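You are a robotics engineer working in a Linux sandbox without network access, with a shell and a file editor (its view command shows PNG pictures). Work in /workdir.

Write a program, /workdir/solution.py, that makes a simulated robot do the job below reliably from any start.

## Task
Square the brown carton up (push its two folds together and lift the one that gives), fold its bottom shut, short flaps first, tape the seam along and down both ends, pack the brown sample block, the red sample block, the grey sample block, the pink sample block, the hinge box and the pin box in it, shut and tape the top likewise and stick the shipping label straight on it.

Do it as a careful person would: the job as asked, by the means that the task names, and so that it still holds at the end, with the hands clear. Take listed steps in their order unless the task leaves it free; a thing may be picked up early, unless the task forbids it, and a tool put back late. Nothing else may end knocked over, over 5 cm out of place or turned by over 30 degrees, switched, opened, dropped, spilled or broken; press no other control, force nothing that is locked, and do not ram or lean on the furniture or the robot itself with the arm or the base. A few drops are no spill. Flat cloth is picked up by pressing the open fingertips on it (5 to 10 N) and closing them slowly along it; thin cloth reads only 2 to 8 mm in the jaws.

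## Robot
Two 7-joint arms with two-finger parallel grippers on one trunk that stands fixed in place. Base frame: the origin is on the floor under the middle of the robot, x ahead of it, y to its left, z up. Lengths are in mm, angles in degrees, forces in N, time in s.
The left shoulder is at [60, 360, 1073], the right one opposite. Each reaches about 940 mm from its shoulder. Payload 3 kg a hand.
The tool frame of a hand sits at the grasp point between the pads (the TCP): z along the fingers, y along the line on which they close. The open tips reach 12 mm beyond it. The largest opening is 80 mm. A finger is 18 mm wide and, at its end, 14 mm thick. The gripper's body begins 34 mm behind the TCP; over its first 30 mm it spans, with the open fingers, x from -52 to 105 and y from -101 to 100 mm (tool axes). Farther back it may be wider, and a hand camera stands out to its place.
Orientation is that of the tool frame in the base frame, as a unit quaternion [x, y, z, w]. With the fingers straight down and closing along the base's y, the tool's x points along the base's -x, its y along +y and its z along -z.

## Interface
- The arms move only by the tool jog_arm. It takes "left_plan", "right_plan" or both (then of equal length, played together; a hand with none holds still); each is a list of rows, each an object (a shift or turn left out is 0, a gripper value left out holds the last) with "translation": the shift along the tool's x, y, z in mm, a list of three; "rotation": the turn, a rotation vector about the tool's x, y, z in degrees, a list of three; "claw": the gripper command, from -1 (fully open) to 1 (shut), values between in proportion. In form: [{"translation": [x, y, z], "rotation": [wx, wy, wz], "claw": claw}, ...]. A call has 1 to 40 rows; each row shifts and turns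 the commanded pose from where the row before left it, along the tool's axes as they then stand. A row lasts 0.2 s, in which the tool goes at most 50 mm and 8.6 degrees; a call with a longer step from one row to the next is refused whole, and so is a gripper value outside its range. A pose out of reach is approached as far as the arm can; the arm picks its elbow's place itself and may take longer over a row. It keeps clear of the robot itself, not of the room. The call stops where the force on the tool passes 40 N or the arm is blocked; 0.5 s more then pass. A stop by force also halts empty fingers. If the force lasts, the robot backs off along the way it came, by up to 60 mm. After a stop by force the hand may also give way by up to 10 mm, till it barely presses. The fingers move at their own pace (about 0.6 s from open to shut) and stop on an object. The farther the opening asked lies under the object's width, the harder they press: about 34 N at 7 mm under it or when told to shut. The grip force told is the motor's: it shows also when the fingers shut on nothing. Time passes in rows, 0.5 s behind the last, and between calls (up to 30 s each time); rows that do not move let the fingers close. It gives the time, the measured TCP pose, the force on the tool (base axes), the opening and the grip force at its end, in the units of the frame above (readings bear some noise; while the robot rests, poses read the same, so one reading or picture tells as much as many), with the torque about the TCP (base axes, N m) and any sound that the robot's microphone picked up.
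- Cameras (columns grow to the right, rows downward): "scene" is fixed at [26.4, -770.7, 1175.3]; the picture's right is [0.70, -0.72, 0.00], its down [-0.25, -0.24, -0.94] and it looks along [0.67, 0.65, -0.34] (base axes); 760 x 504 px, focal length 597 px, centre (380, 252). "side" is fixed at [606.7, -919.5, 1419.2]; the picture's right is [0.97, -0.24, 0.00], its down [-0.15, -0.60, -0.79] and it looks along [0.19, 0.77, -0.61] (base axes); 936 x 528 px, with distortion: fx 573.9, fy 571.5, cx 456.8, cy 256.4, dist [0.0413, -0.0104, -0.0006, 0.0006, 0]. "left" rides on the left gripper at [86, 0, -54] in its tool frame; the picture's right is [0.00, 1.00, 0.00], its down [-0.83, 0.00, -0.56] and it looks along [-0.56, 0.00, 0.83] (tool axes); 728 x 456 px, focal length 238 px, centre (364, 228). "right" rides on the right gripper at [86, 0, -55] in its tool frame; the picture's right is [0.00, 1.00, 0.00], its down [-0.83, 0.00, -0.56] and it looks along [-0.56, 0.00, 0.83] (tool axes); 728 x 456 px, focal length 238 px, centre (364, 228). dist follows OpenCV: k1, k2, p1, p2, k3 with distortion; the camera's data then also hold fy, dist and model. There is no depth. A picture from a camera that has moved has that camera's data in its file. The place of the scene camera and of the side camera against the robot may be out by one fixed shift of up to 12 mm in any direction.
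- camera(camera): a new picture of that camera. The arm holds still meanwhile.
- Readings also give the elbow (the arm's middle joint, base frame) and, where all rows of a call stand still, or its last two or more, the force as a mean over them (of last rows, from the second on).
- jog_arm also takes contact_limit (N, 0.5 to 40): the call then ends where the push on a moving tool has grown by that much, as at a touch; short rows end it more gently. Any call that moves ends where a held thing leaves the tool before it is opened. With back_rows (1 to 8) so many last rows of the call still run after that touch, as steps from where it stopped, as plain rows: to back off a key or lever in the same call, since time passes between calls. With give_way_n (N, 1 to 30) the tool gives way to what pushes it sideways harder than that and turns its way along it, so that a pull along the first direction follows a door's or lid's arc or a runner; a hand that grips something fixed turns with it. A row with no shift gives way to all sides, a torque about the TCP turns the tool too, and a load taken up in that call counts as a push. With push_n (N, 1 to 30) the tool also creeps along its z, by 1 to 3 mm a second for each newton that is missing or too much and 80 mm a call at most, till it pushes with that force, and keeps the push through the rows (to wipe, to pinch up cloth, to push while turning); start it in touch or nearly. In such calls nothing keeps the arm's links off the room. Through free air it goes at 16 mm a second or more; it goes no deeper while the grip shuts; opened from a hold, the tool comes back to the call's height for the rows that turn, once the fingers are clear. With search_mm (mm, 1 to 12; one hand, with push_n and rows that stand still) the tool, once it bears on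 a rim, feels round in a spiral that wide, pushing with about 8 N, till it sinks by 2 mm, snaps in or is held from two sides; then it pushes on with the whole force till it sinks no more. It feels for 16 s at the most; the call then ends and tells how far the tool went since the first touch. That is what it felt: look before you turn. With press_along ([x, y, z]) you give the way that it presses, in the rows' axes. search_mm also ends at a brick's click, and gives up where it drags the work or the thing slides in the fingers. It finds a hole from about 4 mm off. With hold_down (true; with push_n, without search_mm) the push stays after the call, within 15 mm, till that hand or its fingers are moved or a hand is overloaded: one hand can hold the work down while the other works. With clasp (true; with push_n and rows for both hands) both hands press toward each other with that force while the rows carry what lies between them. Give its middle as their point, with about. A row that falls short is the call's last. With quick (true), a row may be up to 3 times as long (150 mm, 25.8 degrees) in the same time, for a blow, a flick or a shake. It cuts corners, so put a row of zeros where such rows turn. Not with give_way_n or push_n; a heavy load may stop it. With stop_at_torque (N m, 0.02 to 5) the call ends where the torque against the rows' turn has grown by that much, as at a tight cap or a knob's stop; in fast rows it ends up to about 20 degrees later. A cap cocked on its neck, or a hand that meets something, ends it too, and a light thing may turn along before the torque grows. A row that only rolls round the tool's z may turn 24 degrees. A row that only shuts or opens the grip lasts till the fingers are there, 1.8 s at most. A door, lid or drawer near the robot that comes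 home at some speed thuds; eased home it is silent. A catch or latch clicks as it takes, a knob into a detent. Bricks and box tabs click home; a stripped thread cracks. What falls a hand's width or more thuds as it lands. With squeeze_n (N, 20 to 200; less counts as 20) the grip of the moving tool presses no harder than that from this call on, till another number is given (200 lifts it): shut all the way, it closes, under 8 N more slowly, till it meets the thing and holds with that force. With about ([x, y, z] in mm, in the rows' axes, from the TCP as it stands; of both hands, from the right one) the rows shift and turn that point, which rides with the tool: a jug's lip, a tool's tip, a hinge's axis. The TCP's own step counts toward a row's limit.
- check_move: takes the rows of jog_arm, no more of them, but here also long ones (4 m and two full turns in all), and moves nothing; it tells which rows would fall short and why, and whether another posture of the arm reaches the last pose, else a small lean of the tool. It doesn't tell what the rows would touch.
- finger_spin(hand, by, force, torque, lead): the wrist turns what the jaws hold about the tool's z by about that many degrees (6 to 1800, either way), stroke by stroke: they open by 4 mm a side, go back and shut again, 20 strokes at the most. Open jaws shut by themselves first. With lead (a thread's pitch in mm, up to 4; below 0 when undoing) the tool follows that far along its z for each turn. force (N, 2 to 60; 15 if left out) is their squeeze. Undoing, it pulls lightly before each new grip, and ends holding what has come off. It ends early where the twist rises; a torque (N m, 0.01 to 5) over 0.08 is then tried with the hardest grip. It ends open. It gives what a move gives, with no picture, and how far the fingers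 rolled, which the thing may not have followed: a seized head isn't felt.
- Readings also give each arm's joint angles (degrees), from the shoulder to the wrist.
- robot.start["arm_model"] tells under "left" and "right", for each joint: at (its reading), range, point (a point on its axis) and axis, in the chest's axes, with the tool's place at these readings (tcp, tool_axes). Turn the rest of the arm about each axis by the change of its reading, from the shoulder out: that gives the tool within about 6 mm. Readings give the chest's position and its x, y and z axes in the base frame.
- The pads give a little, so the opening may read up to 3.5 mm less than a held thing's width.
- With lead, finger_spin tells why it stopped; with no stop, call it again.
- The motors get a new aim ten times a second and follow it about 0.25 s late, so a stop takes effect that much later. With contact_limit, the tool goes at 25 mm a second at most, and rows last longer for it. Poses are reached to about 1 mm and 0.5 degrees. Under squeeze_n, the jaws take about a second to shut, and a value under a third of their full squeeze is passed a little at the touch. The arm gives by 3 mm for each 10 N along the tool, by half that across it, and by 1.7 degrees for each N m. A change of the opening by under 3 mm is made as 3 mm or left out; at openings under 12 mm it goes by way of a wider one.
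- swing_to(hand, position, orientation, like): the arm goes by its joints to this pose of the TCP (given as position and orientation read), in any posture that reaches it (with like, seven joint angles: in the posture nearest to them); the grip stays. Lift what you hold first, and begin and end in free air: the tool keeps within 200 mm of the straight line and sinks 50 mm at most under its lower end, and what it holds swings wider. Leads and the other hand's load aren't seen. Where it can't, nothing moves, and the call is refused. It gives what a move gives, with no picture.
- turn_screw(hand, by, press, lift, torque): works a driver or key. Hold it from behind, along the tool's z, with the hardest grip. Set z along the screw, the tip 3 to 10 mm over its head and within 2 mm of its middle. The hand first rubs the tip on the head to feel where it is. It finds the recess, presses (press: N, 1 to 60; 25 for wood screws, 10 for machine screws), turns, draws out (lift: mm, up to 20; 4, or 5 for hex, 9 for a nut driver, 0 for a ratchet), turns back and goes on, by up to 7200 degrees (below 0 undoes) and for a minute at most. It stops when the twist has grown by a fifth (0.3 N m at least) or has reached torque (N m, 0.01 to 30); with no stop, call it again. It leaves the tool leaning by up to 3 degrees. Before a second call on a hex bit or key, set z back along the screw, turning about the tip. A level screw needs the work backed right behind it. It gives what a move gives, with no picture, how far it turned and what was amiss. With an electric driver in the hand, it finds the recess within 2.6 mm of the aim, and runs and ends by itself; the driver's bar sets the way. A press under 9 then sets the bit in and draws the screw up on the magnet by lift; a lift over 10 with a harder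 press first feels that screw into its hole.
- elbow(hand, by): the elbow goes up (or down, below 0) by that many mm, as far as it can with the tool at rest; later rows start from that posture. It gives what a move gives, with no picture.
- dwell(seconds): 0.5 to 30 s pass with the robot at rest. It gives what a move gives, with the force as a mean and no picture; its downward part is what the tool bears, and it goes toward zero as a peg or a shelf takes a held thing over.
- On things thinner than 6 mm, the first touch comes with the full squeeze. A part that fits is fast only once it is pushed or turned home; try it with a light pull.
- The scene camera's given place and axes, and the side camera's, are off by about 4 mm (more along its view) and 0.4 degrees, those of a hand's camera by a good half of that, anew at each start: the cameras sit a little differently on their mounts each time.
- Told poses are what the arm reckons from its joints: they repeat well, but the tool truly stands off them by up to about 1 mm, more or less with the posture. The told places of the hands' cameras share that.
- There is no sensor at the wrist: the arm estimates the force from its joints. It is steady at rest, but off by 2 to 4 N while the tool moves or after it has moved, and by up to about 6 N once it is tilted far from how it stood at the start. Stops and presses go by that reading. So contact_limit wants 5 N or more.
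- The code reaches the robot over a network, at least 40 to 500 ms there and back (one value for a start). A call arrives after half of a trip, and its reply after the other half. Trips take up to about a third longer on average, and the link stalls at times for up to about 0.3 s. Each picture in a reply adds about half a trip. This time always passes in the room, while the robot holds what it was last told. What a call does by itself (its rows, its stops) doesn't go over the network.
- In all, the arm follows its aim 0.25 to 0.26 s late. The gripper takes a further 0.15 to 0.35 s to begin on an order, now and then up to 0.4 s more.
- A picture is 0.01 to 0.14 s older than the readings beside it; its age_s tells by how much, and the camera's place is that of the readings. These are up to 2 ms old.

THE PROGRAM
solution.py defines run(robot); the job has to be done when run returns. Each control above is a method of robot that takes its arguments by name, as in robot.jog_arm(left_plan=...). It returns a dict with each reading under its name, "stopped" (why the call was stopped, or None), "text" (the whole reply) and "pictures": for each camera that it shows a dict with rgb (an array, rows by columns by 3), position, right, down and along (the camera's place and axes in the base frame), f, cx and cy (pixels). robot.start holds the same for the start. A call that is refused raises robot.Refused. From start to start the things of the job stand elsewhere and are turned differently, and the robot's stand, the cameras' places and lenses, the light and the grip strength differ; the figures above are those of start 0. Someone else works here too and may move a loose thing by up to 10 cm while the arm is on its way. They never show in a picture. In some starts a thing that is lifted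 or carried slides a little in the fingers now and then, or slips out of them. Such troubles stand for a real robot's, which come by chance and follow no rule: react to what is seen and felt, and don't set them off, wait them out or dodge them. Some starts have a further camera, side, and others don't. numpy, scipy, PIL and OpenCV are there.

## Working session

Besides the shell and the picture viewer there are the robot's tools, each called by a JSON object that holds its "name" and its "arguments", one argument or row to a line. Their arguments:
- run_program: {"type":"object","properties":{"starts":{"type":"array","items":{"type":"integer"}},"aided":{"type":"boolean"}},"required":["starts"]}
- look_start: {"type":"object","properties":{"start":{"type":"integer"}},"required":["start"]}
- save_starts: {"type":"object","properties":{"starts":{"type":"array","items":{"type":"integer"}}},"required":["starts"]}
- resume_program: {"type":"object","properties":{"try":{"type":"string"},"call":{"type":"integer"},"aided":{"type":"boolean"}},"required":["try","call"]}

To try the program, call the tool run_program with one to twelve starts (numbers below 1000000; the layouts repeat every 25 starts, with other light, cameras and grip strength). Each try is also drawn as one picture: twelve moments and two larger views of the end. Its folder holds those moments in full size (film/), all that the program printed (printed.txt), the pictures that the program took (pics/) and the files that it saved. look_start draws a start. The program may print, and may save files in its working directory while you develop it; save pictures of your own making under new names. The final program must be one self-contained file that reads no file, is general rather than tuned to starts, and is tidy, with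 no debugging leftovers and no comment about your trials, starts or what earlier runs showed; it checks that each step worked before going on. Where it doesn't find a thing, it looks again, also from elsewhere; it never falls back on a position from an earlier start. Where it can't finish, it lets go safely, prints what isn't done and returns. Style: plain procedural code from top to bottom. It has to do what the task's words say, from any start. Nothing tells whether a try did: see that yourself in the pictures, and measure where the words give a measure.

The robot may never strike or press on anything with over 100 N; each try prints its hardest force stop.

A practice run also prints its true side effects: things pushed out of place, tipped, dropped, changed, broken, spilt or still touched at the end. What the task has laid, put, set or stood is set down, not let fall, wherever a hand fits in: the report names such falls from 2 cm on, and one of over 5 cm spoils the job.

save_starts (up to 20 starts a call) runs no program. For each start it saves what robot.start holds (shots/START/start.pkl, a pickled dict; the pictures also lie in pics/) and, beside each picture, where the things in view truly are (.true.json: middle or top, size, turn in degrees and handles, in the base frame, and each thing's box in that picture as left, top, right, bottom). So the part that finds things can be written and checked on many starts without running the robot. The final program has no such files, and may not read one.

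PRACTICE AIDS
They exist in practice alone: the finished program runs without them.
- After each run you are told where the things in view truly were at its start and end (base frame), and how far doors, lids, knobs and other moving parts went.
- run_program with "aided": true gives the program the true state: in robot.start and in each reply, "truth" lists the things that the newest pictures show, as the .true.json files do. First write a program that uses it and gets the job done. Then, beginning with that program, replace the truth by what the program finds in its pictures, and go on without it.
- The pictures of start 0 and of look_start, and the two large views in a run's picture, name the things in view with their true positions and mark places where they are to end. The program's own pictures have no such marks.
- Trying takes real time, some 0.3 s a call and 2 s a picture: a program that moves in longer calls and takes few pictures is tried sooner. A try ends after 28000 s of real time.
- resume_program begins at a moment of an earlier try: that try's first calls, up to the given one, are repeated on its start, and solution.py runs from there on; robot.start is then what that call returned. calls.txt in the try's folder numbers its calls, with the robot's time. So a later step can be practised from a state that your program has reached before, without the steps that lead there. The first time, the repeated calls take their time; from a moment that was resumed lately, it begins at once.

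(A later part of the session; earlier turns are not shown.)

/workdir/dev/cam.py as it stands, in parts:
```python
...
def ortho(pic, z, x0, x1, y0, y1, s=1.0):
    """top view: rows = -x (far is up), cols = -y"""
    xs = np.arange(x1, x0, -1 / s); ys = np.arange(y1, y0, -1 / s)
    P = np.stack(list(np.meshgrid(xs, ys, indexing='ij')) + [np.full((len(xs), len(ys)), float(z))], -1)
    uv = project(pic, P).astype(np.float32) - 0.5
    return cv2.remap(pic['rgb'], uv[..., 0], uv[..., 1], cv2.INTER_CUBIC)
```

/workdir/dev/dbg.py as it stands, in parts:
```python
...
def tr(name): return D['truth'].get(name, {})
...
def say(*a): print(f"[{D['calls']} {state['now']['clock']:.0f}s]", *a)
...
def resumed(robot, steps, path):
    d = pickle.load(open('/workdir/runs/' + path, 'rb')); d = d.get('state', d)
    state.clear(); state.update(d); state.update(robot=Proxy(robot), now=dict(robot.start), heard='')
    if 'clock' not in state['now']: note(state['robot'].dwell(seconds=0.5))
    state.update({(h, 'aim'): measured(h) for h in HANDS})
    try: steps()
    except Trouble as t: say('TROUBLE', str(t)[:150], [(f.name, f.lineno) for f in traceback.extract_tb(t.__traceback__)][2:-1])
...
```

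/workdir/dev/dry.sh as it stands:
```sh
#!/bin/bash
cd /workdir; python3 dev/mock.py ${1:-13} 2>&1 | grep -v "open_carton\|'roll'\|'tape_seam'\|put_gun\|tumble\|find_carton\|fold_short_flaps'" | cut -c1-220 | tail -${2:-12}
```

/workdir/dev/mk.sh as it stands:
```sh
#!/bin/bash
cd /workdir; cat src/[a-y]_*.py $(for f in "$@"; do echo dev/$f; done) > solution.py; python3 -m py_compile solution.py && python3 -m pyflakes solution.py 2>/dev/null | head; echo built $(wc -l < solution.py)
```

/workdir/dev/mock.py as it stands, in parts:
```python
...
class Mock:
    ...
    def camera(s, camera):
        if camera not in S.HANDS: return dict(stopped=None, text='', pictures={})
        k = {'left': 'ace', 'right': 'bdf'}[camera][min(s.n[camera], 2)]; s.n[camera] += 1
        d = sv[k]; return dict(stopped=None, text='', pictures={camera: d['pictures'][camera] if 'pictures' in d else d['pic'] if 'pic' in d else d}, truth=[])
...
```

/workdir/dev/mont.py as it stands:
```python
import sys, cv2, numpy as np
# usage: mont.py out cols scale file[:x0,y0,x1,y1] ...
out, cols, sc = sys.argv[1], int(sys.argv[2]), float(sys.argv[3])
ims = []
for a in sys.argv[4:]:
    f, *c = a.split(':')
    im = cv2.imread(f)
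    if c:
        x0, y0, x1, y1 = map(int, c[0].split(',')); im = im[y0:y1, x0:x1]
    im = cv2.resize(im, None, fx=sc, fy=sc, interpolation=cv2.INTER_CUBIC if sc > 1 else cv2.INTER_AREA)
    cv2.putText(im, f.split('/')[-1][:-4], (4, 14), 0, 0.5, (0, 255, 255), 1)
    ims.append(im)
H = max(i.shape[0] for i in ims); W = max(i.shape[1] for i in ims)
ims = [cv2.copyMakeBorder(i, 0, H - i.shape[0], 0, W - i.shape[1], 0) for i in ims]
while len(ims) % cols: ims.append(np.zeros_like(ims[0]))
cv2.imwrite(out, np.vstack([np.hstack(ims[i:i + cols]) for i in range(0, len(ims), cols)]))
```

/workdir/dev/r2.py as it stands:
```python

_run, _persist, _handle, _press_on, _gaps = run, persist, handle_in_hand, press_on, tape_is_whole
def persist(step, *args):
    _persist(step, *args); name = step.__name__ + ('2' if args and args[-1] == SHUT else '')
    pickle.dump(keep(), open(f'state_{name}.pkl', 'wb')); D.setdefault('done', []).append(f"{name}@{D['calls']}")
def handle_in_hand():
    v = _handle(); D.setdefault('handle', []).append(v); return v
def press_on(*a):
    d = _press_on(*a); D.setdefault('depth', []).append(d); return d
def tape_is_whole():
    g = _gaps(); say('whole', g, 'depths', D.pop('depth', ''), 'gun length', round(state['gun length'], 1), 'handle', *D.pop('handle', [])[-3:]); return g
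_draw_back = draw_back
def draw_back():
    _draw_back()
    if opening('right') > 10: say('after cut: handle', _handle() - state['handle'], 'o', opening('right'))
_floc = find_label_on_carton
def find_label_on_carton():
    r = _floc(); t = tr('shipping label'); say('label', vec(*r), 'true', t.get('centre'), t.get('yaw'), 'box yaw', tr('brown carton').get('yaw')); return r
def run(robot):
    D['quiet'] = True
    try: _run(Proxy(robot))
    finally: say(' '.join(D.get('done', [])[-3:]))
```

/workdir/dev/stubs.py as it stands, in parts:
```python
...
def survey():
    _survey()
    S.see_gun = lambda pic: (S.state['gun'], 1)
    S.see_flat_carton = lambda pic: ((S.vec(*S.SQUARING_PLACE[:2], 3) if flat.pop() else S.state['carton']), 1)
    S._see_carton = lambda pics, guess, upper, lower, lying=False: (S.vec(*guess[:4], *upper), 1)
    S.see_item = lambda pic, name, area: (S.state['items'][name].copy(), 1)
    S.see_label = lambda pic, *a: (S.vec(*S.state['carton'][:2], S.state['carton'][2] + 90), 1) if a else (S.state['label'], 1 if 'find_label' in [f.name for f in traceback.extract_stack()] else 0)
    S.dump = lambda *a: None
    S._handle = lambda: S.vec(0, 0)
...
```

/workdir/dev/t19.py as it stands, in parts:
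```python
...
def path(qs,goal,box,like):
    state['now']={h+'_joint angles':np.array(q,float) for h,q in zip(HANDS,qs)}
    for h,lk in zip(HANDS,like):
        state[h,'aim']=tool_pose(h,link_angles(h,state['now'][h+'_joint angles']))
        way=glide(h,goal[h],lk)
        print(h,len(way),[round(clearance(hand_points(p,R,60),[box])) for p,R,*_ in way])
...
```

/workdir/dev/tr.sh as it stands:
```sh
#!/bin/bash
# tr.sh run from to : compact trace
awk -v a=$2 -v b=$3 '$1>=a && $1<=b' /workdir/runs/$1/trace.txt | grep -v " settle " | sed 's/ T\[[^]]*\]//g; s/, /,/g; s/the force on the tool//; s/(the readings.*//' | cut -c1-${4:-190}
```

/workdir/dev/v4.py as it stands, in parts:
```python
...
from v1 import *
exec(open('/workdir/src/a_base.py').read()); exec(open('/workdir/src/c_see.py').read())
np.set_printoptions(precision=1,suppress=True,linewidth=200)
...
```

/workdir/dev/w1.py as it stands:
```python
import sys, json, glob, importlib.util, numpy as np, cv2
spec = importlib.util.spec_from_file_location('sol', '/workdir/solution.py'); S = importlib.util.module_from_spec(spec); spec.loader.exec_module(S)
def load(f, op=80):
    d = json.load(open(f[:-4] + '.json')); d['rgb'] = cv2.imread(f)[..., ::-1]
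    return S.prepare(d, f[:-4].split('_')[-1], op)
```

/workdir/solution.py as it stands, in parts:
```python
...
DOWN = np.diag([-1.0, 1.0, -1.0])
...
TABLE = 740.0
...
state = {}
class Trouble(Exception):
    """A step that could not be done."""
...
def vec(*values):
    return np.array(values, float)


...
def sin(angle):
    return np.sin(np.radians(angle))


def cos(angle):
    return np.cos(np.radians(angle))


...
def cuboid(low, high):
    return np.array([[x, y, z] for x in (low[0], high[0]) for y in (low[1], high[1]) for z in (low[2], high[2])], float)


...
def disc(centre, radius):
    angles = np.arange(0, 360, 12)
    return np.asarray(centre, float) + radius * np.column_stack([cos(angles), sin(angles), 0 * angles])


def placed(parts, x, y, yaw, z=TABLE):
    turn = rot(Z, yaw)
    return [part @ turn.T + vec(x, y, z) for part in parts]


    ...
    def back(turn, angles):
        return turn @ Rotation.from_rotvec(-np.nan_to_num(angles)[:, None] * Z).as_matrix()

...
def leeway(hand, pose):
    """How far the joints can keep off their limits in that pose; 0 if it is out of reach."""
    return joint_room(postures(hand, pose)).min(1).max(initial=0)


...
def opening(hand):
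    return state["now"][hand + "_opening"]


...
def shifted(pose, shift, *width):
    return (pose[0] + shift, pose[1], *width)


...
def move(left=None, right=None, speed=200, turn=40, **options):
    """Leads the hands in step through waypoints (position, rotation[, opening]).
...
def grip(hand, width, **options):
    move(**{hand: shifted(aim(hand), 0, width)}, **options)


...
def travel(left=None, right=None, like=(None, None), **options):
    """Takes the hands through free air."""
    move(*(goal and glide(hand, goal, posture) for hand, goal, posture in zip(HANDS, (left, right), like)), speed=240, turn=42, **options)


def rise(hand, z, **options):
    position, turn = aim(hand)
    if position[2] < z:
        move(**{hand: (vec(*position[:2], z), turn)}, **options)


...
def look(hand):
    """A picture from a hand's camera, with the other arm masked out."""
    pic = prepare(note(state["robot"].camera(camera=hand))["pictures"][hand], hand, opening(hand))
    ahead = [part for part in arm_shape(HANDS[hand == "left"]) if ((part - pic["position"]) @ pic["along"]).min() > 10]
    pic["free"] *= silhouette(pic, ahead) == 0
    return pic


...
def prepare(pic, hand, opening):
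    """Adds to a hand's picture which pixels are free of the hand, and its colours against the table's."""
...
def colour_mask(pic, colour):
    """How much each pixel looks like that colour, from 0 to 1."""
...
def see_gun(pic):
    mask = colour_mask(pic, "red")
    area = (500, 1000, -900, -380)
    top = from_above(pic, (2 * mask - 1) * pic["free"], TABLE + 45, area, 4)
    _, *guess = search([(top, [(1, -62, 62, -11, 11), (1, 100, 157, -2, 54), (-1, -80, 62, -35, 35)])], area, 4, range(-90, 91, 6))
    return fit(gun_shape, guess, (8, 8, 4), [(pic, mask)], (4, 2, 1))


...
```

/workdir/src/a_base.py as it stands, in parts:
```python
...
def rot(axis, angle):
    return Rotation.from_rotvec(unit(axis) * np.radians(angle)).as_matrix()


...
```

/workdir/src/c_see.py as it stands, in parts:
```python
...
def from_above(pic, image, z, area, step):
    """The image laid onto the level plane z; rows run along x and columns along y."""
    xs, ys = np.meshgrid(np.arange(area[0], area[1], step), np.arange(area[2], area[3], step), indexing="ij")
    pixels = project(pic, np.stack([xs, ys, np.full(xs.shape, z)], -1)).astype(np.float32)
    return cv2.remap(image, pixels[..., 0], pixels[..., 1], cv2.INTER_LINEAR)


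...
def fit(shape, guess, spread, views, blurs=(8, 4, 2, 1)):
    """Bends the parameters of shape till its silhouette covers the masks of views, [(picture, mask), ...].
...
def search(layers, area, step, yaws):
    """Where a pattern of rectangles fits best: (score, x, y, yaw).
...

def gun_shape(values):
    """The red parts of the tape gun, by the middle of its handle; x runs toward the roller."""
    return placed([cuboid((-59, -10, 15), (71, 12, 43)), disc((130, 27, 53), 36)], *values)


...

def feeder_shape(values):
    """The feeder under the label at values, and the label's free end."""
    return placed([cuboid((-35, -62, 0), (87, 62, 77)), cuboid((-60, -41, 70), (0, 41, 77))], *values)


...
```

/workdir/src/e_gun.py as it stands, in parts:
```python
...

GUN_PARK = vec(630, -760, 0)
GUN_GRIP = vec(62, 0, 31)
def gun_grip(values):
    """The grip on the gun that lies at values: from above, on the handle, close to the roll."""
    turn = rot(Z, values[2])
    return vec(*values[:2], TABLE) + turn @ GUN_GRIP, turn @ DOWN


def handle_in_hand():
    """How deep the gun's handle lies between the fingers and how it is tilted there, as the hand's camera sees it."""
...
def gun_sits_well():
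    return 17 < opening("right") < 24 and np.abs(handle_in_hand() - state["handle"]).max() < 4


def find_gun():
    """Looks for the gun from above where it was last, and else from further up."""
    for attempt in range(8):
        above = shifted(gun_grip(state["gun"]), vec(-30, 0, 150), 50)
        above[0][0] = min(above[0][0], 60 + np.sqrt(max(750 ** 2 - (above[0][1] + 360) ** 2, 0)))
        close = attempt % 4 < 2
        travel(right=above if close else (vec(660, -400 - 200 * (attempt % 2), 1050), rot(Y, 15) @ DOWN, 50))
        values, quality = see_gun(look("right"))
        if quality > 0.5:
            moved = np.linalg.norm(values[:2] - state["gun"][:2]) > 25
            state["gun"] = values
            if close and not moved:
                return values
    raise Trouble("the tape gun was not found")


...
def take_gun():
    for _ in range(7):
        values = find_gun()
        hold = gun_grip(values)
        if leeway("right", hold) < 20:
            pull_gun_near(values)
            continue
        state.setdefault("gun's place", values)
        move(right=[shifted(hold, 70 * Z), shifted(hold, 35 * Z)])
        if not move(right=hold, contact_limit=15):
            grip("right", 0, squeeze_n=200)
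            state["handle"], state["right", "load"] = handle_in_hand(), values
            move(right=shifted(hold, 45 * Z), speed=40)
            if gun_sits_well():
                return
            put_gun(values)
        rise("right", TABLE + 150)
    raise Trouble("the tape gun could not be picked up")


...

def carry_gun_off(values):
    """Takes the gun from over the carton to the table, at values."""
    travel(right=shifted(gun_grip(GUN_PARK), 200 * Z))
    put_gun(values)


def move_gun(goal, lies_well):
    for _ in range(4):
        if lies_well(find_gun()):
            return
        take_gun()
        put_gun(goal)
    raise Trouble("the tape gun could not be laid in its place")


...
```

View /workdir/tmp/a.png

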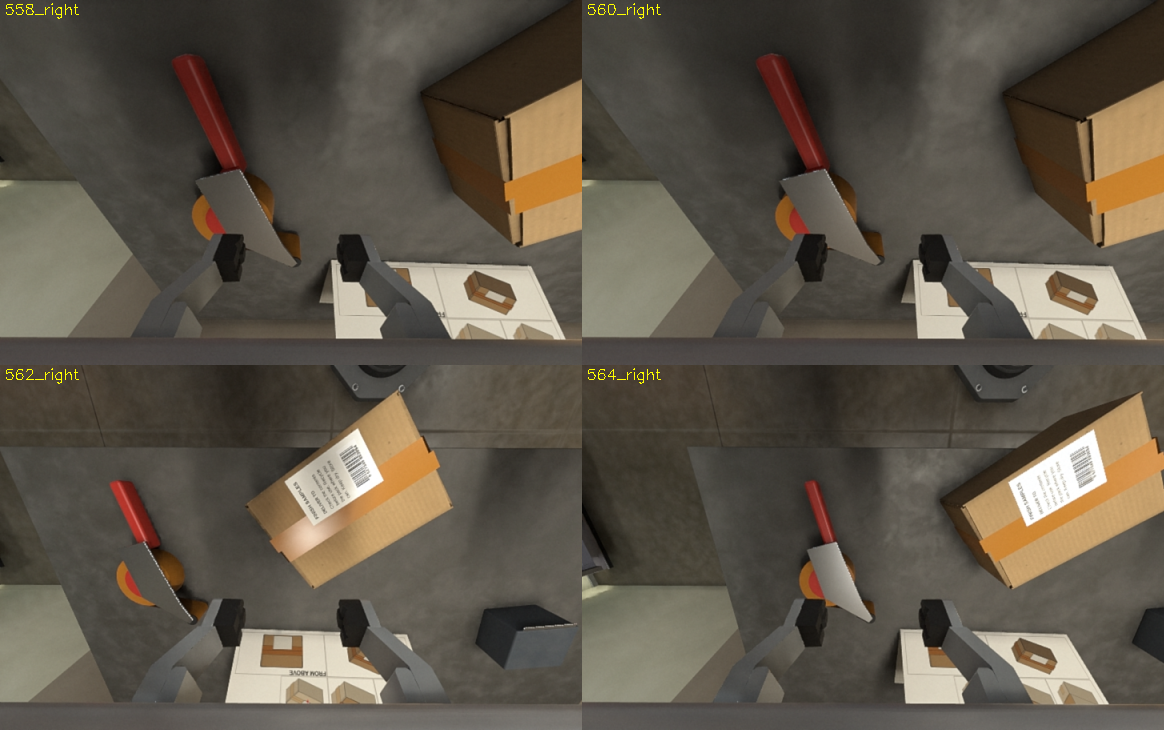

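```bash
cd /workdir && cat runs/073_start17/printed.txt | cut -c1-200; bash dev/tr.sh 073_start17 436 452 200; grep -n "heard\|thud" runs/073_start17/trace.txt | tail -3 | cut -c1-60,200-400; sed -n '440,452p' runs/073_start17/calls.txt | cut -c1-200;  sed -n '440,452p' runs/074_start17/calls.txt | cut -c1-200
```

```text
fold_short_flaps: a short flap stands up again
[157 337s] after cut: handle [0.5 0.5] o 22.0
[168 359s] whole True depths [0, 0, 0, 4, 0] gun length 173.3 handle [-3.4 -5.6] [-3.3 -5.4] [-3.5 -5.4]
[445 888s] after cut: handle [0.9 1.1] o 22.0
[457 911s] whole True depths [0, 0, 0, 4, 0] gun length 173.4 handle [-4.  -5.8] [-4.2 -6.2] [-3.6 -5.4]
[468 933s] label in hand -0.15066673
stick_label: the right arm can't reach [ 769. -376.  969.]
stick_label: the left arm can't reach [878. -81. 971.]
stick_label: the label was not found on its feeder
stick_label: the label was not found on its feeder
Stopped, because it went wrong four times. Not done: stick the label on, put the tape gun back.
[502 988s] fold_short_flaps2@379 fold_long_flaps2@386 tape_seam2@457
436 869.9 roll [489,-94,950] F[-7.5,4.0,-3.8] o22.0 q[-42,13,61,156,148,69,-57]  
437 870.9 roll [490,-96,951] F[-8.9,5.4,-3.5] o22.0 q[-42,13,61,156,148,69,-56]  heard: rip
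438 872.1 roll [491,-95,939] F[-8.8,3.5,-3.1] o22.0 q[-40,18,58,155,146,69,-59]  
439 873.7 roll [491,-95,917] F[-8.2,5.0,-3.7] o22.0 q[-38,24,54,153,144,69,-64]  heard: rip,snap,rip
440 877.3 roll [522,-123,942] F[-6.8,3.3,-5.4] o22.0 q[-46,20,59,151,140,65,-40]  heard: snap
441 878.7 let_flaps_go [706,-155,892] F[-1.4,0.4,-1.6] o0.0 q[7,80,60,46,-18,62,-104]  
442 881.9 draw_back [661,96,1032] F[0.2,-0.8,-0.9] o0.0 q[-44,57,77,97,-15,63,-106]  
443 883.5 draw_back [492,-97,944] F[-2.5,2.4,-5.3] o22.0 q[-45,17,63,155,146,67,-43]  
444 888.2 draw_back [754,-324,1111] F[-5.9,0.7,-5.0] o22.0 q[-53,24,50,112,102,52,41]  
446 895.2 carry_gun_off [691,-760,975] F[-1.4,0.0,-5.4] o22.0 q[-40,42,11,71,-8,67,-28]  
447 897.0 put_gun [705,-616,821] F[-1.1,-0.2,0.9] o0.0 q[-30,44,10,92,-10,44,-15] stopped in row 6 (right hand): the held thing left the tool; the commanded pose is now the heard: thud
448 897.8 put_gun [704,-614,816] F[-1.7,-0.5,-0.6] o0.0 q[-30,45,10,92,-10,44,-16]  
449 900.8 put_gun [705,-614,770] F[-1.0,1.1,-0.7] o0.0 q[-30,50,9,90,-11,41,-15]  
450 902.2 put_gun [705,-614,770] F[-1.0,1.0,-0.8] o50.4 q[-30,50,9,90,-11,41,-15]  
451 903.4 put_gun [704,-613,889] F[-0.5,-0.5,-0.7] o50.4 q[-31,37,11,93,-8,51,-17]  
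452 906.8 find_carton [626,-31,1058] F[0.9,-0.2,0.8] o0.0 q[-16,30,56,100,-16,50,-32] | [626,-502,1057] F[-2.1,0.0,0.0] o50.4 q[-50,9,32,112,16,62,-100]  
366:439 873.7 roll [491, -95, 917] F[-8.2, 5.0, -3.7] T[0.77
367:440 877.3 roll [522, -123, 942] F[-6.8, 3.3, -5.4] T[0.5
373:447 897.0 put_gun [705, -616, 821] F[-1.1, -0.2, 0.9] T[ now the heard: thud
440 877.3 s jog_arm
441 878.7 s jog_arm
442 881.9 s jog_arm
443 883.5 s jog_arm
444 888.2 s jog_arm
445 888.3 s camera
446 895.2 s jog_arm
447 897.0 s jog_arm
448 897.8 s jog_arm
449 900.8 s jog_arm
450 902.2 s jog_arm
451 903.4 s jog_arm
452 906.8 s jog_arm
440 877.3 s jog_arm
441 878.7 s jog_arm
442 881.9 s jog_arm
443 883.5 s jog_arm
444 888.2 s jog_arm
445 888.3 s camera
446 895.2 s jog_arm
447 897.0 s jog_arm
448 897.8 s jog_arm
449 900.8 s jog_arm
450 902.2 s jog_arm
451 903.4 s jog_arm
452 906.8 s jog_arm
```

```bash
cd /workdir && grep -H "held thing left" runs/0[4-7]*/trace.txt | grep -v "stand_carton\|fold_short\|carry_by_flaps\|short_fl" | sed 's/runs\///; s/trace.txt://' | python3 -c "
import sys,re
for l in sys.stdin:
    l=re.sub(r' T\[[^\]]*\]','',l); l=re.sub(r'; the commanded.*?(heard|$)',r' \1',l); print(l.strip()[:230])
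" | head -30; for s in 5 1; do n=$(grep -m1 "left the tool" runs/069_start$s/trace.txt | grep -v stand| cut -d' ' -f1); echo; grep -B3 -A1 "gun.*left the tool\|tape_seam.*left the tool" runs/069_start$s/trace.txt | cut -c1-170; done
```

```text
046_start2/16 20.2 put_gun [678, -758, 799] F[-0.2, -0.1, -0.8] o0.0 q[-27, 54, -8, 77, 8, 49, -37] stopped in row 3 (right hand): the held thing left the tool
069_start1/35 54.5 bring_item [633, -22, 880] F[-0.6, 0.2, -1.7] o40.1 q[49, 39, -18, 94, 15, 50, 113] stopped in row 3 (left hand): the held thing left the tool
069_start1/229 477.2 tape_seam [747, -596, 1031] F[-0.7, 1.1, 0.0] o0.0 q[-44, 35, 24, 82, 24, 63, -2] stopped in row 21 (right hand): the held thing left the tool
069_start5/145 318.8 tape_seam [692, -760, 972] F[-1.4, 1.6, -0.3] o0.0 q[-41, 43, 13, 71, -9, 67, -28] stopped in row 30 (right hand): the held thing left the tool heard: thud
073_start17/282 568.6 bring_item [663, 124, 990] F[1.1, 1.0, 0.9] o29.5 q[10, 22, 12, 101, -6, 58, 23] stopped in row 4 (left hand): the held thing left the tool heard: thud
073_start17/447 897.0 put_gun [705, -616, 821] F[-1.1, -0.2, 0.9] o0.0 q[-30, 44, 10, 92, -10, 44, -15] stopped in row 6 (right hand): the held thing left the tool heard: thud

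142 303.7 roll [496, -124, 1037] F[4.8, -0.4, -2.8] T[-0.15, 0.02, 0.34] o22.1 q[-43, -24, 63, 160, 147, 76, 4]  
143 307.7 tape_seam [633, 95, 1117] F[-1.0, -0.1, 0.2] T[-0.09, -0.11, -0.04] o0.0 q[-49, 41, 80, 101, 2, 63, -108]  
144 312.1 tape_seam [753, -322, 1191] F[4.9, -0.9, -2.3] T[-0.37, 0.25, 0.56] o22.1 q[-52, 16, 48, 109, 98, 57, 54]  
145 318.8 tape_seam [692, -760, 972] F[-1.4, 1.6, -0.3] T[-0.13, 0.15, 0.1] o0.0 q[-41, 43, 13, 71, -9, 67, -28] stopped in row 30 (right hand): the held thing left the t
146 319.7 tape_seam [692, -760, 971] F[0.0, 1.5, 0.2] T[-0.07, 0.31, 0.21] o0.0 q[-41, 43, 13, 71, -10, 67, -28]  

226 463.6 roll [496, -122, 1039] F[-1.1, 1.8, -3.5] T[-0.07, 0.01, 0.48] o22.1 q[-43, -23, 62, 160, 146, 75, 4]  
227 467.4 tape_seam [632, 95, 1116] F[-4.1, -1.5, -3.1] T[-0.26, -0.01, 0.1] o0.0 q[-45, 30, 71, 101, 15, 64, -116]  
228 472.6 tape_seam [756, -317, 1195] F[-1.9, 1.2, -4.7] T[0.07, -0.07, 0.21] o22.1 q[-49, 16, 46, 108, 98, 57, 55]  
229 477.2 tape_seam [747, -596, 1031] F[-0.7, 1.1, 0.0] T[-0.02, -0.04, 0.07] o0.0 q[-44, 35, 24, 82, 24, 63, -2] stopped in row 21 (right hand): the held thing left the 
230 479.6 tape_seam [692, -760, 972] F[-0.5, 0.2, -0.7] T[-0.03, 0.05, -0.03] o0.0 q[-40, 43, 11, 70, -8, 68, -28]  
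```

```bash
cd /workdir && cat runs/074_start17/pics/558_right.json; echo; cat dev/cam.py | head -40; ls runs/069_start5/pics | tail -8; ls runs/069_start1/pics | tail -8; cat dev/show.py
```

```text
{"position": [589.1, -614.8, 976.6], "right": [-0.0043, 1.0, -0.0042], "down": [0.8259, 0.0059, 0.5638], "along": [0.5638, -0.001, -0.826], "f": 237.5, "cx": 364.0, "cy": 228.0, "age_s": 0.117}
import numpy as np, cv2
def project(pic, P):
    P = np.asarray(P, float); d = P - pic['position']
    z = d @ pic['along']; x = d @ pic['right'] / z; y = d @ pic['down'] / z
    if 'dist' in pic:
        k1, k2, p1, p2, k3 = pic['dist']; r2 = x * x + y * y; g = 1 + k1 * r2 + k2 * r2 * r2 + k3 * r2 ** 3
        x, y = x * g + 2 * p1 * x * y + p2 * (r2 + 2 * x * x), y * g + p1 * (r2 + 2 * y * y) + 2 * p2 * x * y
    return np.stack([pic['cx'] + pic['f'] * x, pic['cy'] + pic.get('fy', pic['f']) * y], -1)
def ortho(pic, z, x0, x1, y0, y1, s=1.0):
    """top view: rows = -x (far is up), cols = -y"""
    xs = np.arange(x1, x0, -1 / s); ys = np.arange(y1, y0, -1 / s)
    P = np.stack(list(np.meshgrid(xs, ys, indexing='ij')) + [np.full((len(xs), len(ys)), float(z))], -1)
    uv = project(pic, P).astype(np.float32) - 0.5
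    return cv2.remap(pic['rgb'], uv[..., 0], uv[..., 1], cv2.INTER_CUBIC)
224_left.json
224_left.png
225_right.json
225_right.png
231_left.json
231_left.png
232_right.json
232_right.png
313_left.json
313_left.png
314_right.json
314_right.png
320_left.json
320_left.png
321_right.json
321_right.png
# show.py out scale file.pkl[:i] ... : crops round the carton, upright
import sys, pickle; exec(open('/workdir/dev/w1.py').read())
ims = []
for a in sys.argv[3:]:
    d = pickle.load(open(a, 'rb')); m, R = S.carton_pose(d['v'], d['lying'], d['lower'])
    for p in d['pics']:
        c = S.project(p, m + 30 * S.Z).astype(int); im = cv2.copyMakeBorder(p['rgb'][..., ::-1].copy(), 200, 200, 200, 200, 0)[c[1] + 110:c[1] + 290, c[0] + 90:c[0] + 310]
        if p['down'][2] > 0: im = im[::-1, ::-1]
        ims.append(cv2.resize(im, None, fx=float(sys.argv[2]), fy=float(sys.argv[2]), interpolation=cv2.INTER_CUBIC))
while len(ims) % 2: ims.append(0 * ims[0])
cv2.imwrite(sys.argv[1], np.vstack([np.hstack(ims[i:i + 2]) for i in range(0, len(ims), 2)]))
```

```bash
cd /workdir && cat > dev/g1.py <<'E'
import sys,json,pickle; sys.path.insert(0,'/workdir'); sys.path.insert(0,'/workdir/dev')
import numpy as np, cv2
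exec(open('/workdir/solution.py').read().split('# ======== debug layer')[0])
import cam
np.set_printoptions(precision=1,suppress=True,linewidth=200)
def load(path,op=50):
    run=path.split('/pics/')[0]; j=json.load(open(path+'.json')); j['rgb']=cv2.imread(path+'.png')[...,::-1].copy()
    return prepare(j,path.split('_')[-1],op)
E
cat > dev/g2.py <<'E'
exec(open('/workdir/dev/g1.py').read())
state.update(pickle.load(open('/workdir/runs/073_start17/state_tape_seam2.pkl','rb')))
import glob
ims=[]
for n in (558,562,564,566,568):
    p=load(f'/workdir/runs/074_start17/pics/{n}_right')
    ims.append(np.vstack([cam.ortho(p,z,540,920,-780,-560,1.2)[...,::-1] for z in (785,)]+[cv2.cvtColor(np.uint8(255*cam.ortho(dict(p,rgb=colour_mask(p,'brown')),775,540,920,-780,-560,1.2).clip(0,1)),cv2.COLOR_GRAY2BGR)]))
    print(n,see_gun(p))
cv2.imwrite('/workdir/tmp/a.png',np.hstack(ims))
E
python3 dev/g2.py; python3 dev/mont.py tmp/b.png 2 0.7 runs/069_start5/pics/232_right.png runs/069_start1/pics/321_right.png runs/069_start5/film/11*.png runs/069_start1/film/11*.png 2>&1 | tail -1; ls runs/069_start5/film
```

```text
558 (array([ 864.3, -752.7,  -19.2]), np.float32(0.3242321))
562 (array([ 563.5, -697.9,   -0.1]), np.float32(0.20022118))
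564 (array([ 844. , -737.9,  -13.6]), np.float32(0.6703297))
566 (array([ 850.7, -709.8,    8.8]), np.float32(0.6810036))
568 (array([ 955.9, -770.7,  -14.4]), np.float32(1.0))
00_0s.png
01_17s.png
02_46s.png
03_70s.png
04_102s.png
05_126s.png
06_165s.png
07_196s.png
08_245s.png
09_298s.png
10_375s.png
11_418s.png
```

View /workdir/tmp/a.png

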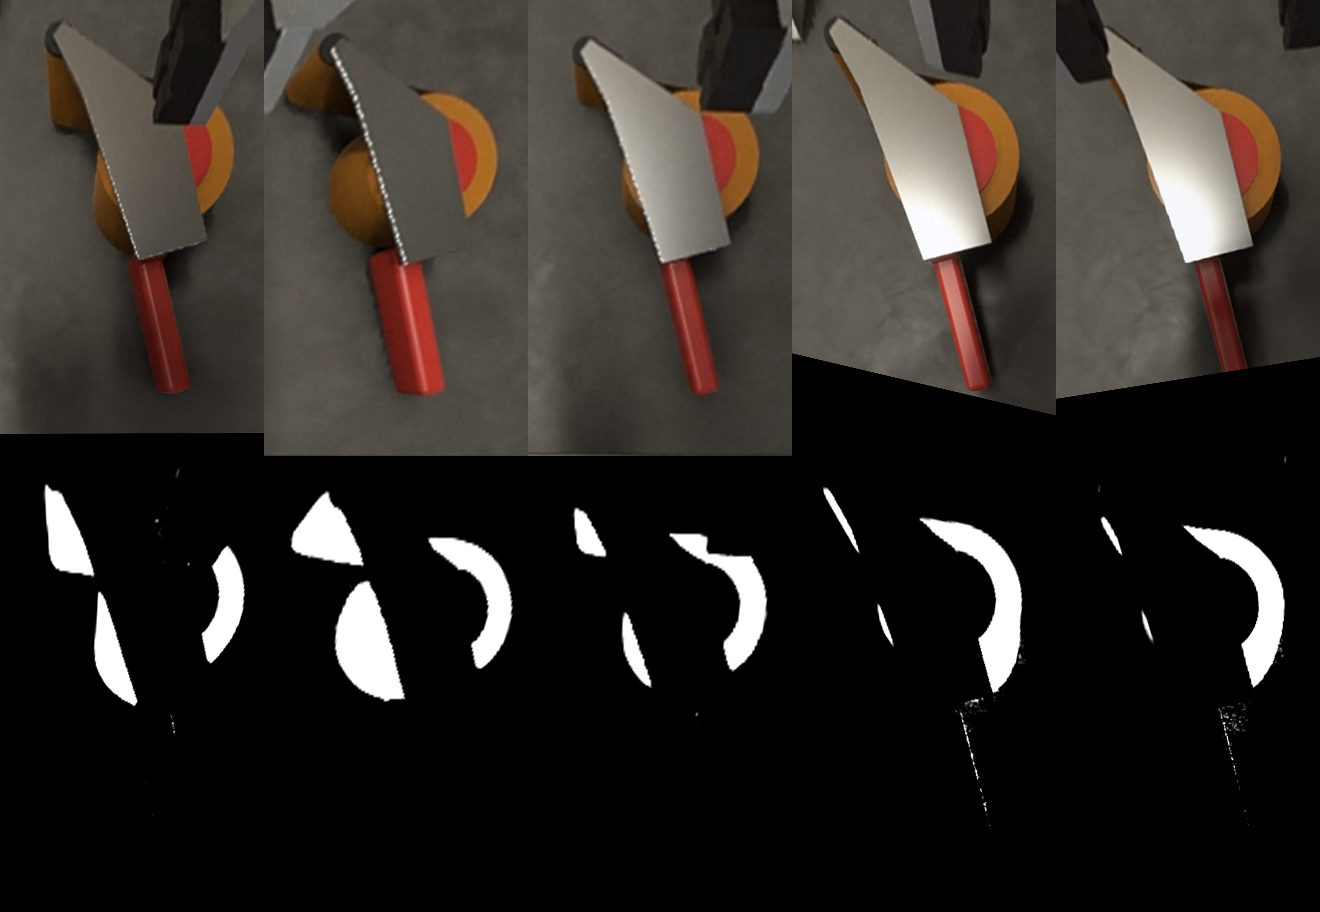

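```bash
cd /workdir && python3 - <<'E'
p='src/c_see.py'; s=open(p).read()
a=s.index('def gun_shape'); b=s.index('def feeder_shape')
s=s[:a]+'''def gun_shape(values, on_back):
    """The red parts of the tape gun, by the middle of its handle; x runs toward the roller.

    When it lies on its back, its side plate hides most of the roll's hub.
    """
    handle, hub = cuboid((-59, -10, 15), (71, 12, 43)), disc((130, 27, 53), 36)
    return placed([handle * (1, -1, 1), hub[hub[:, 1] > 37] * (1, -1, 1)] if on_back else [handle, hub], *values)


def see_gun(pic):
    """Finds the tape gun: x, y, yaw and whether it lies on its back."""
    mask = colour_mask(pic, "red")
    area = (500, 1000, -1000, -380)
    top = from_above(pic, (2 * mask - 1) * pic["free"], TABLE + 45, area, 4)
    handle = [(1.5, -62, 62, -11, 11), (-1.5, -80, 62, -35, 35)]
    hubs = ([(1, 104, 156, 1, 53)], [(0.5, 112, 148, -60, -40), (-0.5, 104, 156, -30, 10)])
    (score, *guess), on_back = max((search([(top, handle + hub)], area, 4, range(-174, 181, 6)), k) for k, hub in enumerate(hubs))
    values, quality = fit(lambda values: gun_shape(values, on_back), guess, (8, 8, 4), [(pic, mask)], (4, 2, 1))
    return vec(*values, on_back), quality if score > 1.5 else 0


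'''+s[b:]
open(p,'w').write(s)
E
bash dev/mk.sh; sed -i 's/    return vec(\*values, on_back), quality if score > 1.5 else 0/    return vec(*values, on_back, score), quality/' solution.py
cat > dev/g2.py <<'E'
exec(open('/workdir/dev/g1.py').read())
import glob,re,time
state.update(pickle.load(open('/workdir/runs/073_start17/state_tape_seam2.pkl','rb')))
for n in (558,562,564,566,568):
    p=load(f'/workdir/runs/074_start17/pics/{n}_right'); t0=time.time(); print(n,see_gun(p),round(time.time()-t0,1))
for run in ('073_start13','073_start20','069_start5','069_start1'):
    state.update(pickle.load(open(sorted(glob.glob(f'/workdir/runs/{run}/state_*.pkl'))[0],'rb')))
    o=[]
    for f in sorted(glob.glob(f'/workdir/runs/{run}/pics/*_right.json')):
        j=json.load(open(f))
        if j['position'][1]<-380 and j['along'][2]<-0.8 and j['position'][2]>940:
            v,q=see_gun(load(f[:-5],50 if j['position'][2]<1050 else 80)); o.append(f"{f[-14:-11]}:{v[0]:.0f},{v[1]:.0f},{v[2]:.0f},b{v[3]:.0f} s{v[4]:.1f} q{q:.2f}")
    print(run,' | '.join(o))
E
python3 dev/g2.py
```

```text
built 1668
558 (array([ 651.7, -697.1,   12.4,    1. ,    2.3]), np.float32(0.8098242)) 0.3
562 (array([ 649.9, -691.3,   10.7,    1. ,    1.9]), np.float32(0.9388646)) 0.2
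564 (array([ 649.3, -698.1,   13.4,    1. ,    2.6]), np.float32(0.8964144)) 0.2
566 (array([ 652. , -700.3,   14.7,    1. ,    2.2]), np.float32(0.7823343)) 0.2
568 (array([ 644.5, -698.9,   14.4,    1. ,    2.2]), np.float32(0.773002)) 0.3
073_start13 003:675,-567,7,b0 s2.6 q1.00 | 007:675,-568,7,b0 s3.0 q1.00 | 013:674,-568,7,b0 s3.0 q1.00 | 015:674,-568,7,b0 s3.0 q1.00 | 030:630,-760,1,b0 s2.9 q1.00 | 124:630,-761,1,b0 s2.9 q1.00 | 192:631,-760,1,b0 s2.9 q1.00
073_start20 003:639,-609,10,b0 s2.6 q1.00 | 007:640,-610,10,b0 s2.9 q1.00 | 013:640,-610,10,b0 s2.9 q0.99 | 015:640,-610,10,b0 s3.0 q0.99 | 030:629,-760,0,b0 s3.0 q0.99 | 137:629,-761,0,b0 s3.0 q0.99 | 205:626,-762,0,b0 s2.9 q0.99 | 404:626,-762,0,b0 s2.9 q0.99
069_start5 003:761,-583,6,b0 s2.5 q1.00 | 006:760,-584,6,b0 s2.9 q1.00 | 012:758,-584,6,b0 s3.0 q0.99 | 026:632,-759,0,b0 s2.7 q1.00 | 118:632,-759,0,b0 s2.9 q1.00 | 180:599,-649,38,b1 s2.4 q0.76 | 182:605,-643,38,b1 s2.6 q0.80 | 184:605,-644,38,b1 s2.5 q0.82
069_start1 003:666,-739,17,b0 s2.2 q0.98 | 007:668,-739,18,b0 s2.6 q0.99 | 123:668,-739,18,b0 s2.3 q0.97 | 130:667,-739,18,b0 s2.3 q0.97 | 211:667,-739,18,b0 s3.0 q0.99 | 272:996,-584,96,b0 s1.4 q0.47 | 274:846,-548,67,b1 s0.8 q1.00
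```

```bash
cd /workdir && cat > dev/g3.py <<'E'
exec(open('/workdir/dev/g1.py').read())
state.update(pickle.load(open('/workdir/runs/073_start17/state_tape_seam2.pkl','rb')))
for run,ns in (('074_start17',(558,562,564,566)),('069_start5',(180,182,184))):
    state.update(pickle.load(open(f'/workdir/runs/{run.replace("074","073")}/state_survey.pkl','rb')))
    ps=[load(f'/workdir/runs/{run}/pics/{n}_right') for n in ns]; g=see_gun(ps[0])[0]
    def shape(v):
        R=rot(Z,v[2])@rot(Y,v[4])@rot(X,v[5]); h=cuboid((-59,-12,-14),(71,10,14)); hub=disc((130,-27+v[6],24+v[7]),36); hub=hub[hub[:,1]<-37+v[6]]
        return [p@R.T+vec(v[0],v[1],769+v[3]) for p in (h,hub)]
    print(fit(shape,(*g[:3],0,0,0,0,0),(8,8,4,8,8,8,8,8),[(p,colour_mask(p,'red')) for p in ps],(4,2,1)))
E
python3 dev/g3.py; python3 dev/mont.py tmp/a.png 2 0.8 runs/069_start1/pics/27[0246]_right.png
```

```text
(array([ 651.3, -699.8,   14.4,   -8.4,   -1.2,   -1. ,   -0.7,    6. ]), np.float32(0.8485763))
(array([ 602.9, -635.9,   34.9,  -20.2,   -5.2,   -7.1,   -4.4,    5.4]), np.float32(0.93412733))
```

View /workdir/tmp/a.png

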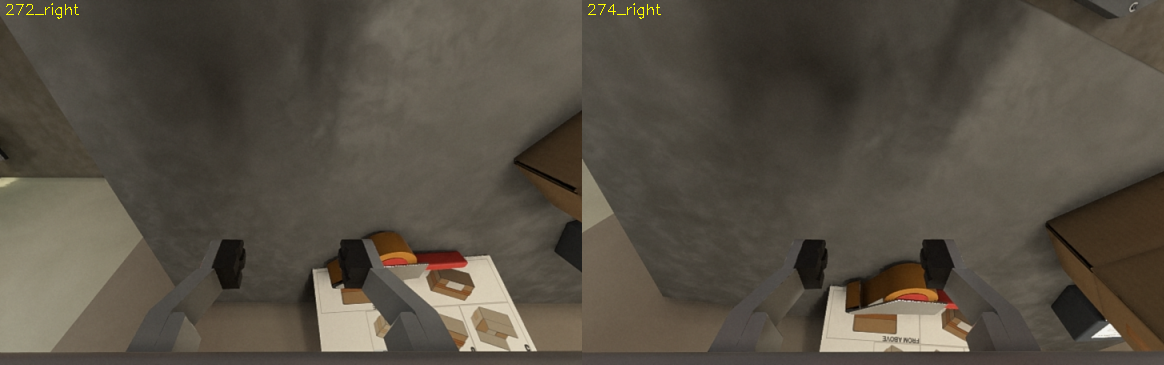

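```bash
cd /workdir && python3 - <<'E'
p='src/c_see.py'; s=open(p).read()
s=s.replace('''    handle, hub = cuboid((-59, -10, 15), (71, 12, 43)), disc((130, 27, 53), 36)
    return placed([handle * (1, -1, 1), hub[hub[:, 1] > 37] * (1, -1, 1)] if on_back else [handle, hub], *values)
''','''    if on_back:
        hub = disc((130, -27, 51), 36)
        return placed([cuboid((-59, -12, 9), (71, 10, 37)), hub[hub[:, 1] < -37]], *values)
    return placed([cuboid((-59, -10, 15), (71, 12, 43)), disc((130, 27, 53), 36)], *values)
''')
open(p,'w').write(s)
p='src/e_gun.py'; s=open(p).read()
a=s.index('def find_gun'); b=s.index('def carry_gun_off')
s=s[:a]+'''def butt_grip(values):
    """A grip from above on the end of the gun's handle, with the hand whichever way round suits the arm better."""
    turn = rot(Z, values[2])
    grips = [(vec(*values[:2], TABLE) + turn @ vec(-42, 0, 28), rot(Z, spin) @ turn @ DOWN, 50) for spin in (0, 180)]
    return grips[leeway("right", grips[0]) < min(25, leeway("right", grips[1]))]


def find_gun():
    """Looks for the gun from above where it was last, and else from further up."""
    for attempt in range(8):
        x, y = state["gun"][:2]
        above = (vec(min(x + 30, 60 + np.sqrt(max(750 ** 2 - (y + 360) ** 2, 0))), y, TABLE + 180), DOWN, 50)
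        close = attempt % 4 < 2
        travel(right=above if close else (vec(660, -400 - 200 * (attempt % 2), 1050), rot(Y, 15) @ DOWN, 50))
        values, quality = see_gun(look("right"))
        if quality > 0.5:
            moved = np.linalg.norm(values[:2] - (x, y)) > 25
            state["gun"] = values
            if close and not moved:
                return values
    raise Trouble("the tape gun was not found")


def close_on_gun(hold):
    """Comes down on the handle and grips it. Tells whether that worked, and else rises again."""
    travel(right=shifted(hold, 80 * Z, 50))
    move(right=shifted(hold, 35 * Z))
    if not move(right=hold, contact_limit=15):
        grip("right", 0, squeeze_n=200)
        if 17 < opening("right") < 24:
            return True
    let_gun_go()
    return False


def let_gun_go():
    grip("right", 50)
    state["right", "load"] = None
    rise("right", TABLE + 150)


def pull_gun_near(values):
    """Slides a gun that lies too far off toward the robot."""
    hold = butt_grip(values)
    if close_on_gun(hold):
        move(right=shifted(hold, vec(-35, 0, 1)), speed=60)
        let_gun_go()
        state["gun"] = values - (35, 0, 0, 0)


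def turn_gun_over(values):
    """Lets a gun that lies on its back swing down from the fingers, and lays it down toward its other side."""
    hold = butt_grip(values)
    turn = rot(Z, 180 - values[2]) @ hold[1]
    if close_on_gun(hold):
        move(right=[shifted(hold, 150 * Z), (vec(620, -680, 1075), hold[1])], speed=100)
        way = [(vec(900 - 320 * sin(angle), -680, TABLE + 31 + 300 * cos(angle)), rot(Y, 0.6 * angle - 54) @ turn) for angle in range(15, 91, 5)]
        travel(right=(vec(620, -680, 1075), turn))
        move(right=[shifted(way[0], 15 * Z), *way], speed=80, turn=25)
        let_gun_go()
        state["gun"] = vec(622, -680, 0, 0)


def take_gun():
    for _ in range(8):
        values = find_gun()
        hold = gun_grip(values)
        if values[3]:
            turn_gun_over(values)
        elif leeway("right", hold) < 20:
            pull_gun_near(values)
        elif close_on_gun(hold):
            state.setdefault("gun's place", values)
            state["handle"], state["right", "load"] = handle_in_hand(), values
            move(right=shifted(hold, 45 * Z), speed=40)
            if gun_sits_well():
                return
            put_gun(values)
    raise Trouble("the tape gun could not be picked up")


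def put_gun(values):
    """Lays the gun down by feel, as it may have slid in the fingers."""
    hold = gun_grip(values)
    if opening("right") > 10:
        travel(right=shifted(hold, 45 * Z))
    if opening("right") > 10:
        move(right=hold, contact_limit=10, speed=20)
    state["gun"] = values
    let_gun_go()


'''+s[b:]
s=s.replace("GUN_PARK = vec(630, -760, 0)","GUN_PARK = vec(630, -760, 0, 0)")
s=s.replace('''        if lies_well(find_gun()):
            return
''','''        values = find_gun()
        if lies_well(values) and not values[3]:
            return
''')
open(p,'w').write(s)
E
cat > dev/g4.py <<'E'
exec(open('/workdir/solution.py').read().split('# ======== debug layer')[0])
np.set_printoptions(precision=0,suppress=True,linewidth=200)
for t in (0,180):
    turn=rot(Z,t)@DOWN
    print(t,leeway('right',(vec(620,-680,1075),turn)),[round(leeway('right',(vec(900 - 320 * sin(angle), -680, TABLE + 31 + 300 * cos(angle)), rot(Y, 0.6 * angle - 54) @ turn))) for angle in range(15, 91, 5)])
print([(y,round(leeway('right',(vec(620,-680,1075),rot(Z,y)@DOWN)))) for y in range(-180,180,20)])
E
bash dev/mk.sh; python3 dev/g4.py
```

```text
built 1703
0 78.7111344022054 [62, 64, 67, 68, 68, 69, 67, 64, 63, 61, 60, 60, 60, 60, 61, 61]
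180 32.0 [32, 33, 34, 34, 35, 36, 36, 36, 36, 36, 36, 36, 36, 36, 36, 36]
[(-180, 32), (-160, 24), (-140, 40), (-120, 54), (-100, 66), (-80, 78), (-60, 79), (-40, 79), (-20, 79), (0, 79), (20, 79), (40, 79), (60, 79), (80, 79), (100, 79), (120, 72), (140, 60), (160, 48)]
```

```bash
cd /workdir && sed -i "s/S.see_gun = lambda pic: (S.state\['gun'\], 1)/S.see_gun = lambda pic: (S.state['gun'], 1)/" dev/stubs.py && cat > dev/x1.py <<'E'
_see_gun = see_gun
def see_gun(pic):
    v, q = _see_gun(pic); t = tr('red tape gun'); say('see_gun', v, round(q, 2), t.get('centre'), t.get('yaw')); return v, q
_move = move
def move(*a, **k):
    if 'turn_gun_over' in [f.name for f in traceback.extract_stack()][-3:] and isinstance(k.get('right'), list) and len(k['right']) > 12:
        w = k.pop('right')
        for i in range(0, len(w), 4): _move(right=w[i:i + 4], **k); state['robot'].camera(camera='scene')
        return
    r = _move(*a, **k)
    if 'turn_gun_over' in [f.name for f in traceback.extract_stack()][-3:]: state['robot'].camera(camera='scene')
    return r
def steps():
    state['gun'] = vec(*state['gun'], 0); state["gun's place"] = vec(*state["gun's place"], 0)
    persist(put_gun_back)
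def run(robot): resumed(robot, steps, '073_start17/state_tape_seam2.pkl')
E
bash dev/mk.sh dbg.py r2.py && bash dev/dry.sh 13 3; bash dev/mk.sh dbg.py x1.py
```

```text
built 1793
[432 825s] label [0. 0. 0.] true None None box yaw None
[441 850s] label [0. 0. 0.] true None None box yaw None
The carton is packed, taped and labelled.
built 1787
```

{"name": "resume_program", "arguments": {
  "try": "073_start17",
  "call": 457,
  "aided": true
}}

```text
start 17: the program crashed; ended at 919 s after 6 calls; force stops 0; side effects: none; picture: runs/075_start17/film.png
truly, at the start (base frame, mm): brown carton middle [721.0, -156.0, 742.0], turned -99.0 degrees; sample block middle [654.0, 56.0, 751.0], turned -95.0 degrees; brown carton inside top [677.0, -149.0, 828.0], turned -99.0 degrees; sample block middle [614.0, 287.0, 751.0], turned -131.0 degrees; sample block middle [771.0, 45.0, 751.0], turned 140.0 degrees; sample block middle [676.0, 171.0, 751.0], turned -158.0 degrees; hinge box middle [781.0, 240.0, 756.0], turned 17.0 degrees; pin box middle [765.0, 149.0, 756.0], turned -95.0 degrees; shipping label middle [898.0, 123.0, 815.0], turned -83.0 degrees; brown carton left bottom flap middle [638.0, -106.0, 749.0], turned to 0.0 degrees (shut 90.0, open 0.0); brown carton front bottom flap middle [628.0, -140.0, 742.0], turned to 0.0 degrees (shut 90.0, open 0.0); brown carton left wall middle [726.0, -121.0, 749.0], turned to 2.0 degrees (shut 90.0, open 0.0); brown carton back bottom flap middle [600.0, -308.0, 752.0], turned to 0.0 degrees (shut 90.0, open 0.0); brown carton back wall middle [693.0, -324.0, 752.0], turned to 178.0 degrees (shut 90.0, open 0.0); brown carton right bottom flap middle [598.0, -343.0, 745.0], turned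 to -0.0 degrees (shut 90.0, open 0.0); brown carton left top flap middle [815.0, -136.0, 749.0], turned to 0.0 degrees (shut 90.0, open 0.0)
truly, at the end (base frame, mm): brown carton middle [748.0, -194.0, 792.0], turned -39.0 degrees; shipping label middle [898.0, 123.0, 815.0], turned -83.0 degrees; red tape gun middle [767.0, -718.0, 767.0], turned 19.0 degrees; brown carton left top flap middle [635.0, -213.0, 838.0], turned to 91.3 degrees (shut 90.0, open 0.0); brown carton front top flap middle [721.0, -227.0, 843.0], turned to 90.3 degrees (shut 90.0, open 0.0); brown carton left wall middle [601.0, -187.0, 792.0], turned to 87.7 degrees (shut 90.0, open 0.0); brown carton back top flap middle [671.0, -299.0, 843.0], turned to 90.2 degrees (shut 90.0, open 0.0); brown carton right top flap middle [756.0, -314.0, 839.0], turned to 90.6 degrees (shut 90.0, open 0.0); brown carton back wall middle [644.0, -333.0, 792.0], turned to 92.3 degrees (shut 90.0, open 0.0); brown carton right wall middle [790.0, -340.0, 792.0], turned to 87.7 degrees (shut 90.0, open 0.0); label feeder middle [923.0, 127.0, 777.0], turned -83.0 degrees
truly, parts that move: brown carton left bottom flap turns from 90 (shut) to 0 (open) degrees: 0 at the start, 0 to 0 on the way, 0 at the end; brown carton front bottom flap turns from 90 (shut) to 0 (open) degrees: 0 at the start, 0 to 0 on the way, 0 at the end; brown carton left wall turns from 90 (shut) to 0 (open) degrees: 2 at the start, 2 to 87.7 on the way, 87.7 at the end; brown carton back bottom flap turns from 90 (shut) to 0 (open) degrees: 0 at the start, 0 to 0 on the way, 0 at the end; brown carton back wall turns from 90 (shut) to 0 (open) degrees: 178 at the start, 92.3 to 178 on the way, 92.3 at the end; brown carton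 right bottom flap turns from 90 (shut) to 0 (open) degrees: -0 at the start, -0 to -0 on the way, -0 at the end; brown carton left top flap turns from 90 (shut) to 0 (open) degrees: 0 at the start, 0 to 91.3 on the way, 91.3 at the end; brown carton right top flap turns from 90 (shut) to 0 (open) degrees: 90.6 at the start, 90.6 to 90.6 on the way, 90.6 at the end
[2 916s] see_gun [ 672.  -733.1   16.6    1. ] 0.92 [767.0, -719.0, 767.0] 19.0
[4 918s] see_gun [ 671.1 -732.2   18.4    1. ] 0.92 [767.0, -719.0, 767.0] 19.0
[6 919s] see_gun [ 671.3 -732.5   18.2    1. ] 0.92 [767.0, -718.0, 767.0] 19.0
Traceback (most recent call last):
  File "solution.py", line 1787, in run
    def run(robot): resumed(robot, steps, '073_start17/state_tape_seam2.pkl')
                    ~~~~~~~^^^^^^^^^^^^^^^^^^^^^^^^^^^^^^^^^^^^^^^^^^^^^^^^^^
  File "solution.py", line 1764, in resumed
    try: steps()
         ~~~~~^^
  File "solution.py", line 1786, in steps
    persist(put_gun_back)
    ~~~~~~~^^^^^^^^^^^^^^
  File "solution.py", line 1662, in persist
    return step(*args)
  File "solution.py", line 831, in put_gun_back
    move_gun(place, lambda values: np.linalg.norm(values[:2] - place[:2]) < 25 and abs(values[2] - place[2]) < 12)
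    ~~~~~~~~^^^^^^^^^^^^^^^^^^^^^^^^^^^^^^^^^^^^^^^^^^^^^^^^^^^^^^^^^^^^^^^^^^^^^^^^^^^^^^^^^^^^^^^^^^^^^^^^^^^^^^
  File "solution.py", line 819, in move_gun
    take_gun()
    ~~~~~~~~^^
  File "solution.py", line 784, in take_gun
    turn_gun_over(values)
    ~~~~~~~~~~~~~^^^^^^^^
  File "solution.py", line 768, in turn_gun_over
    hold = butt_grip(values)
  File "solution.py", line 720, in butt_grip
    return grips[leeway("right", grips[0]) < min(25, leeway("right", grips[1]))]
           ~~~~~^^^^^^^^^^^^^^^^^^^^^^^^^^^^^^^^^^^^^^^^^^^^^^^^^^^^^^^^^^^^^^^^
TypeError: list indices must be integers or slices, not numpy.bool
```

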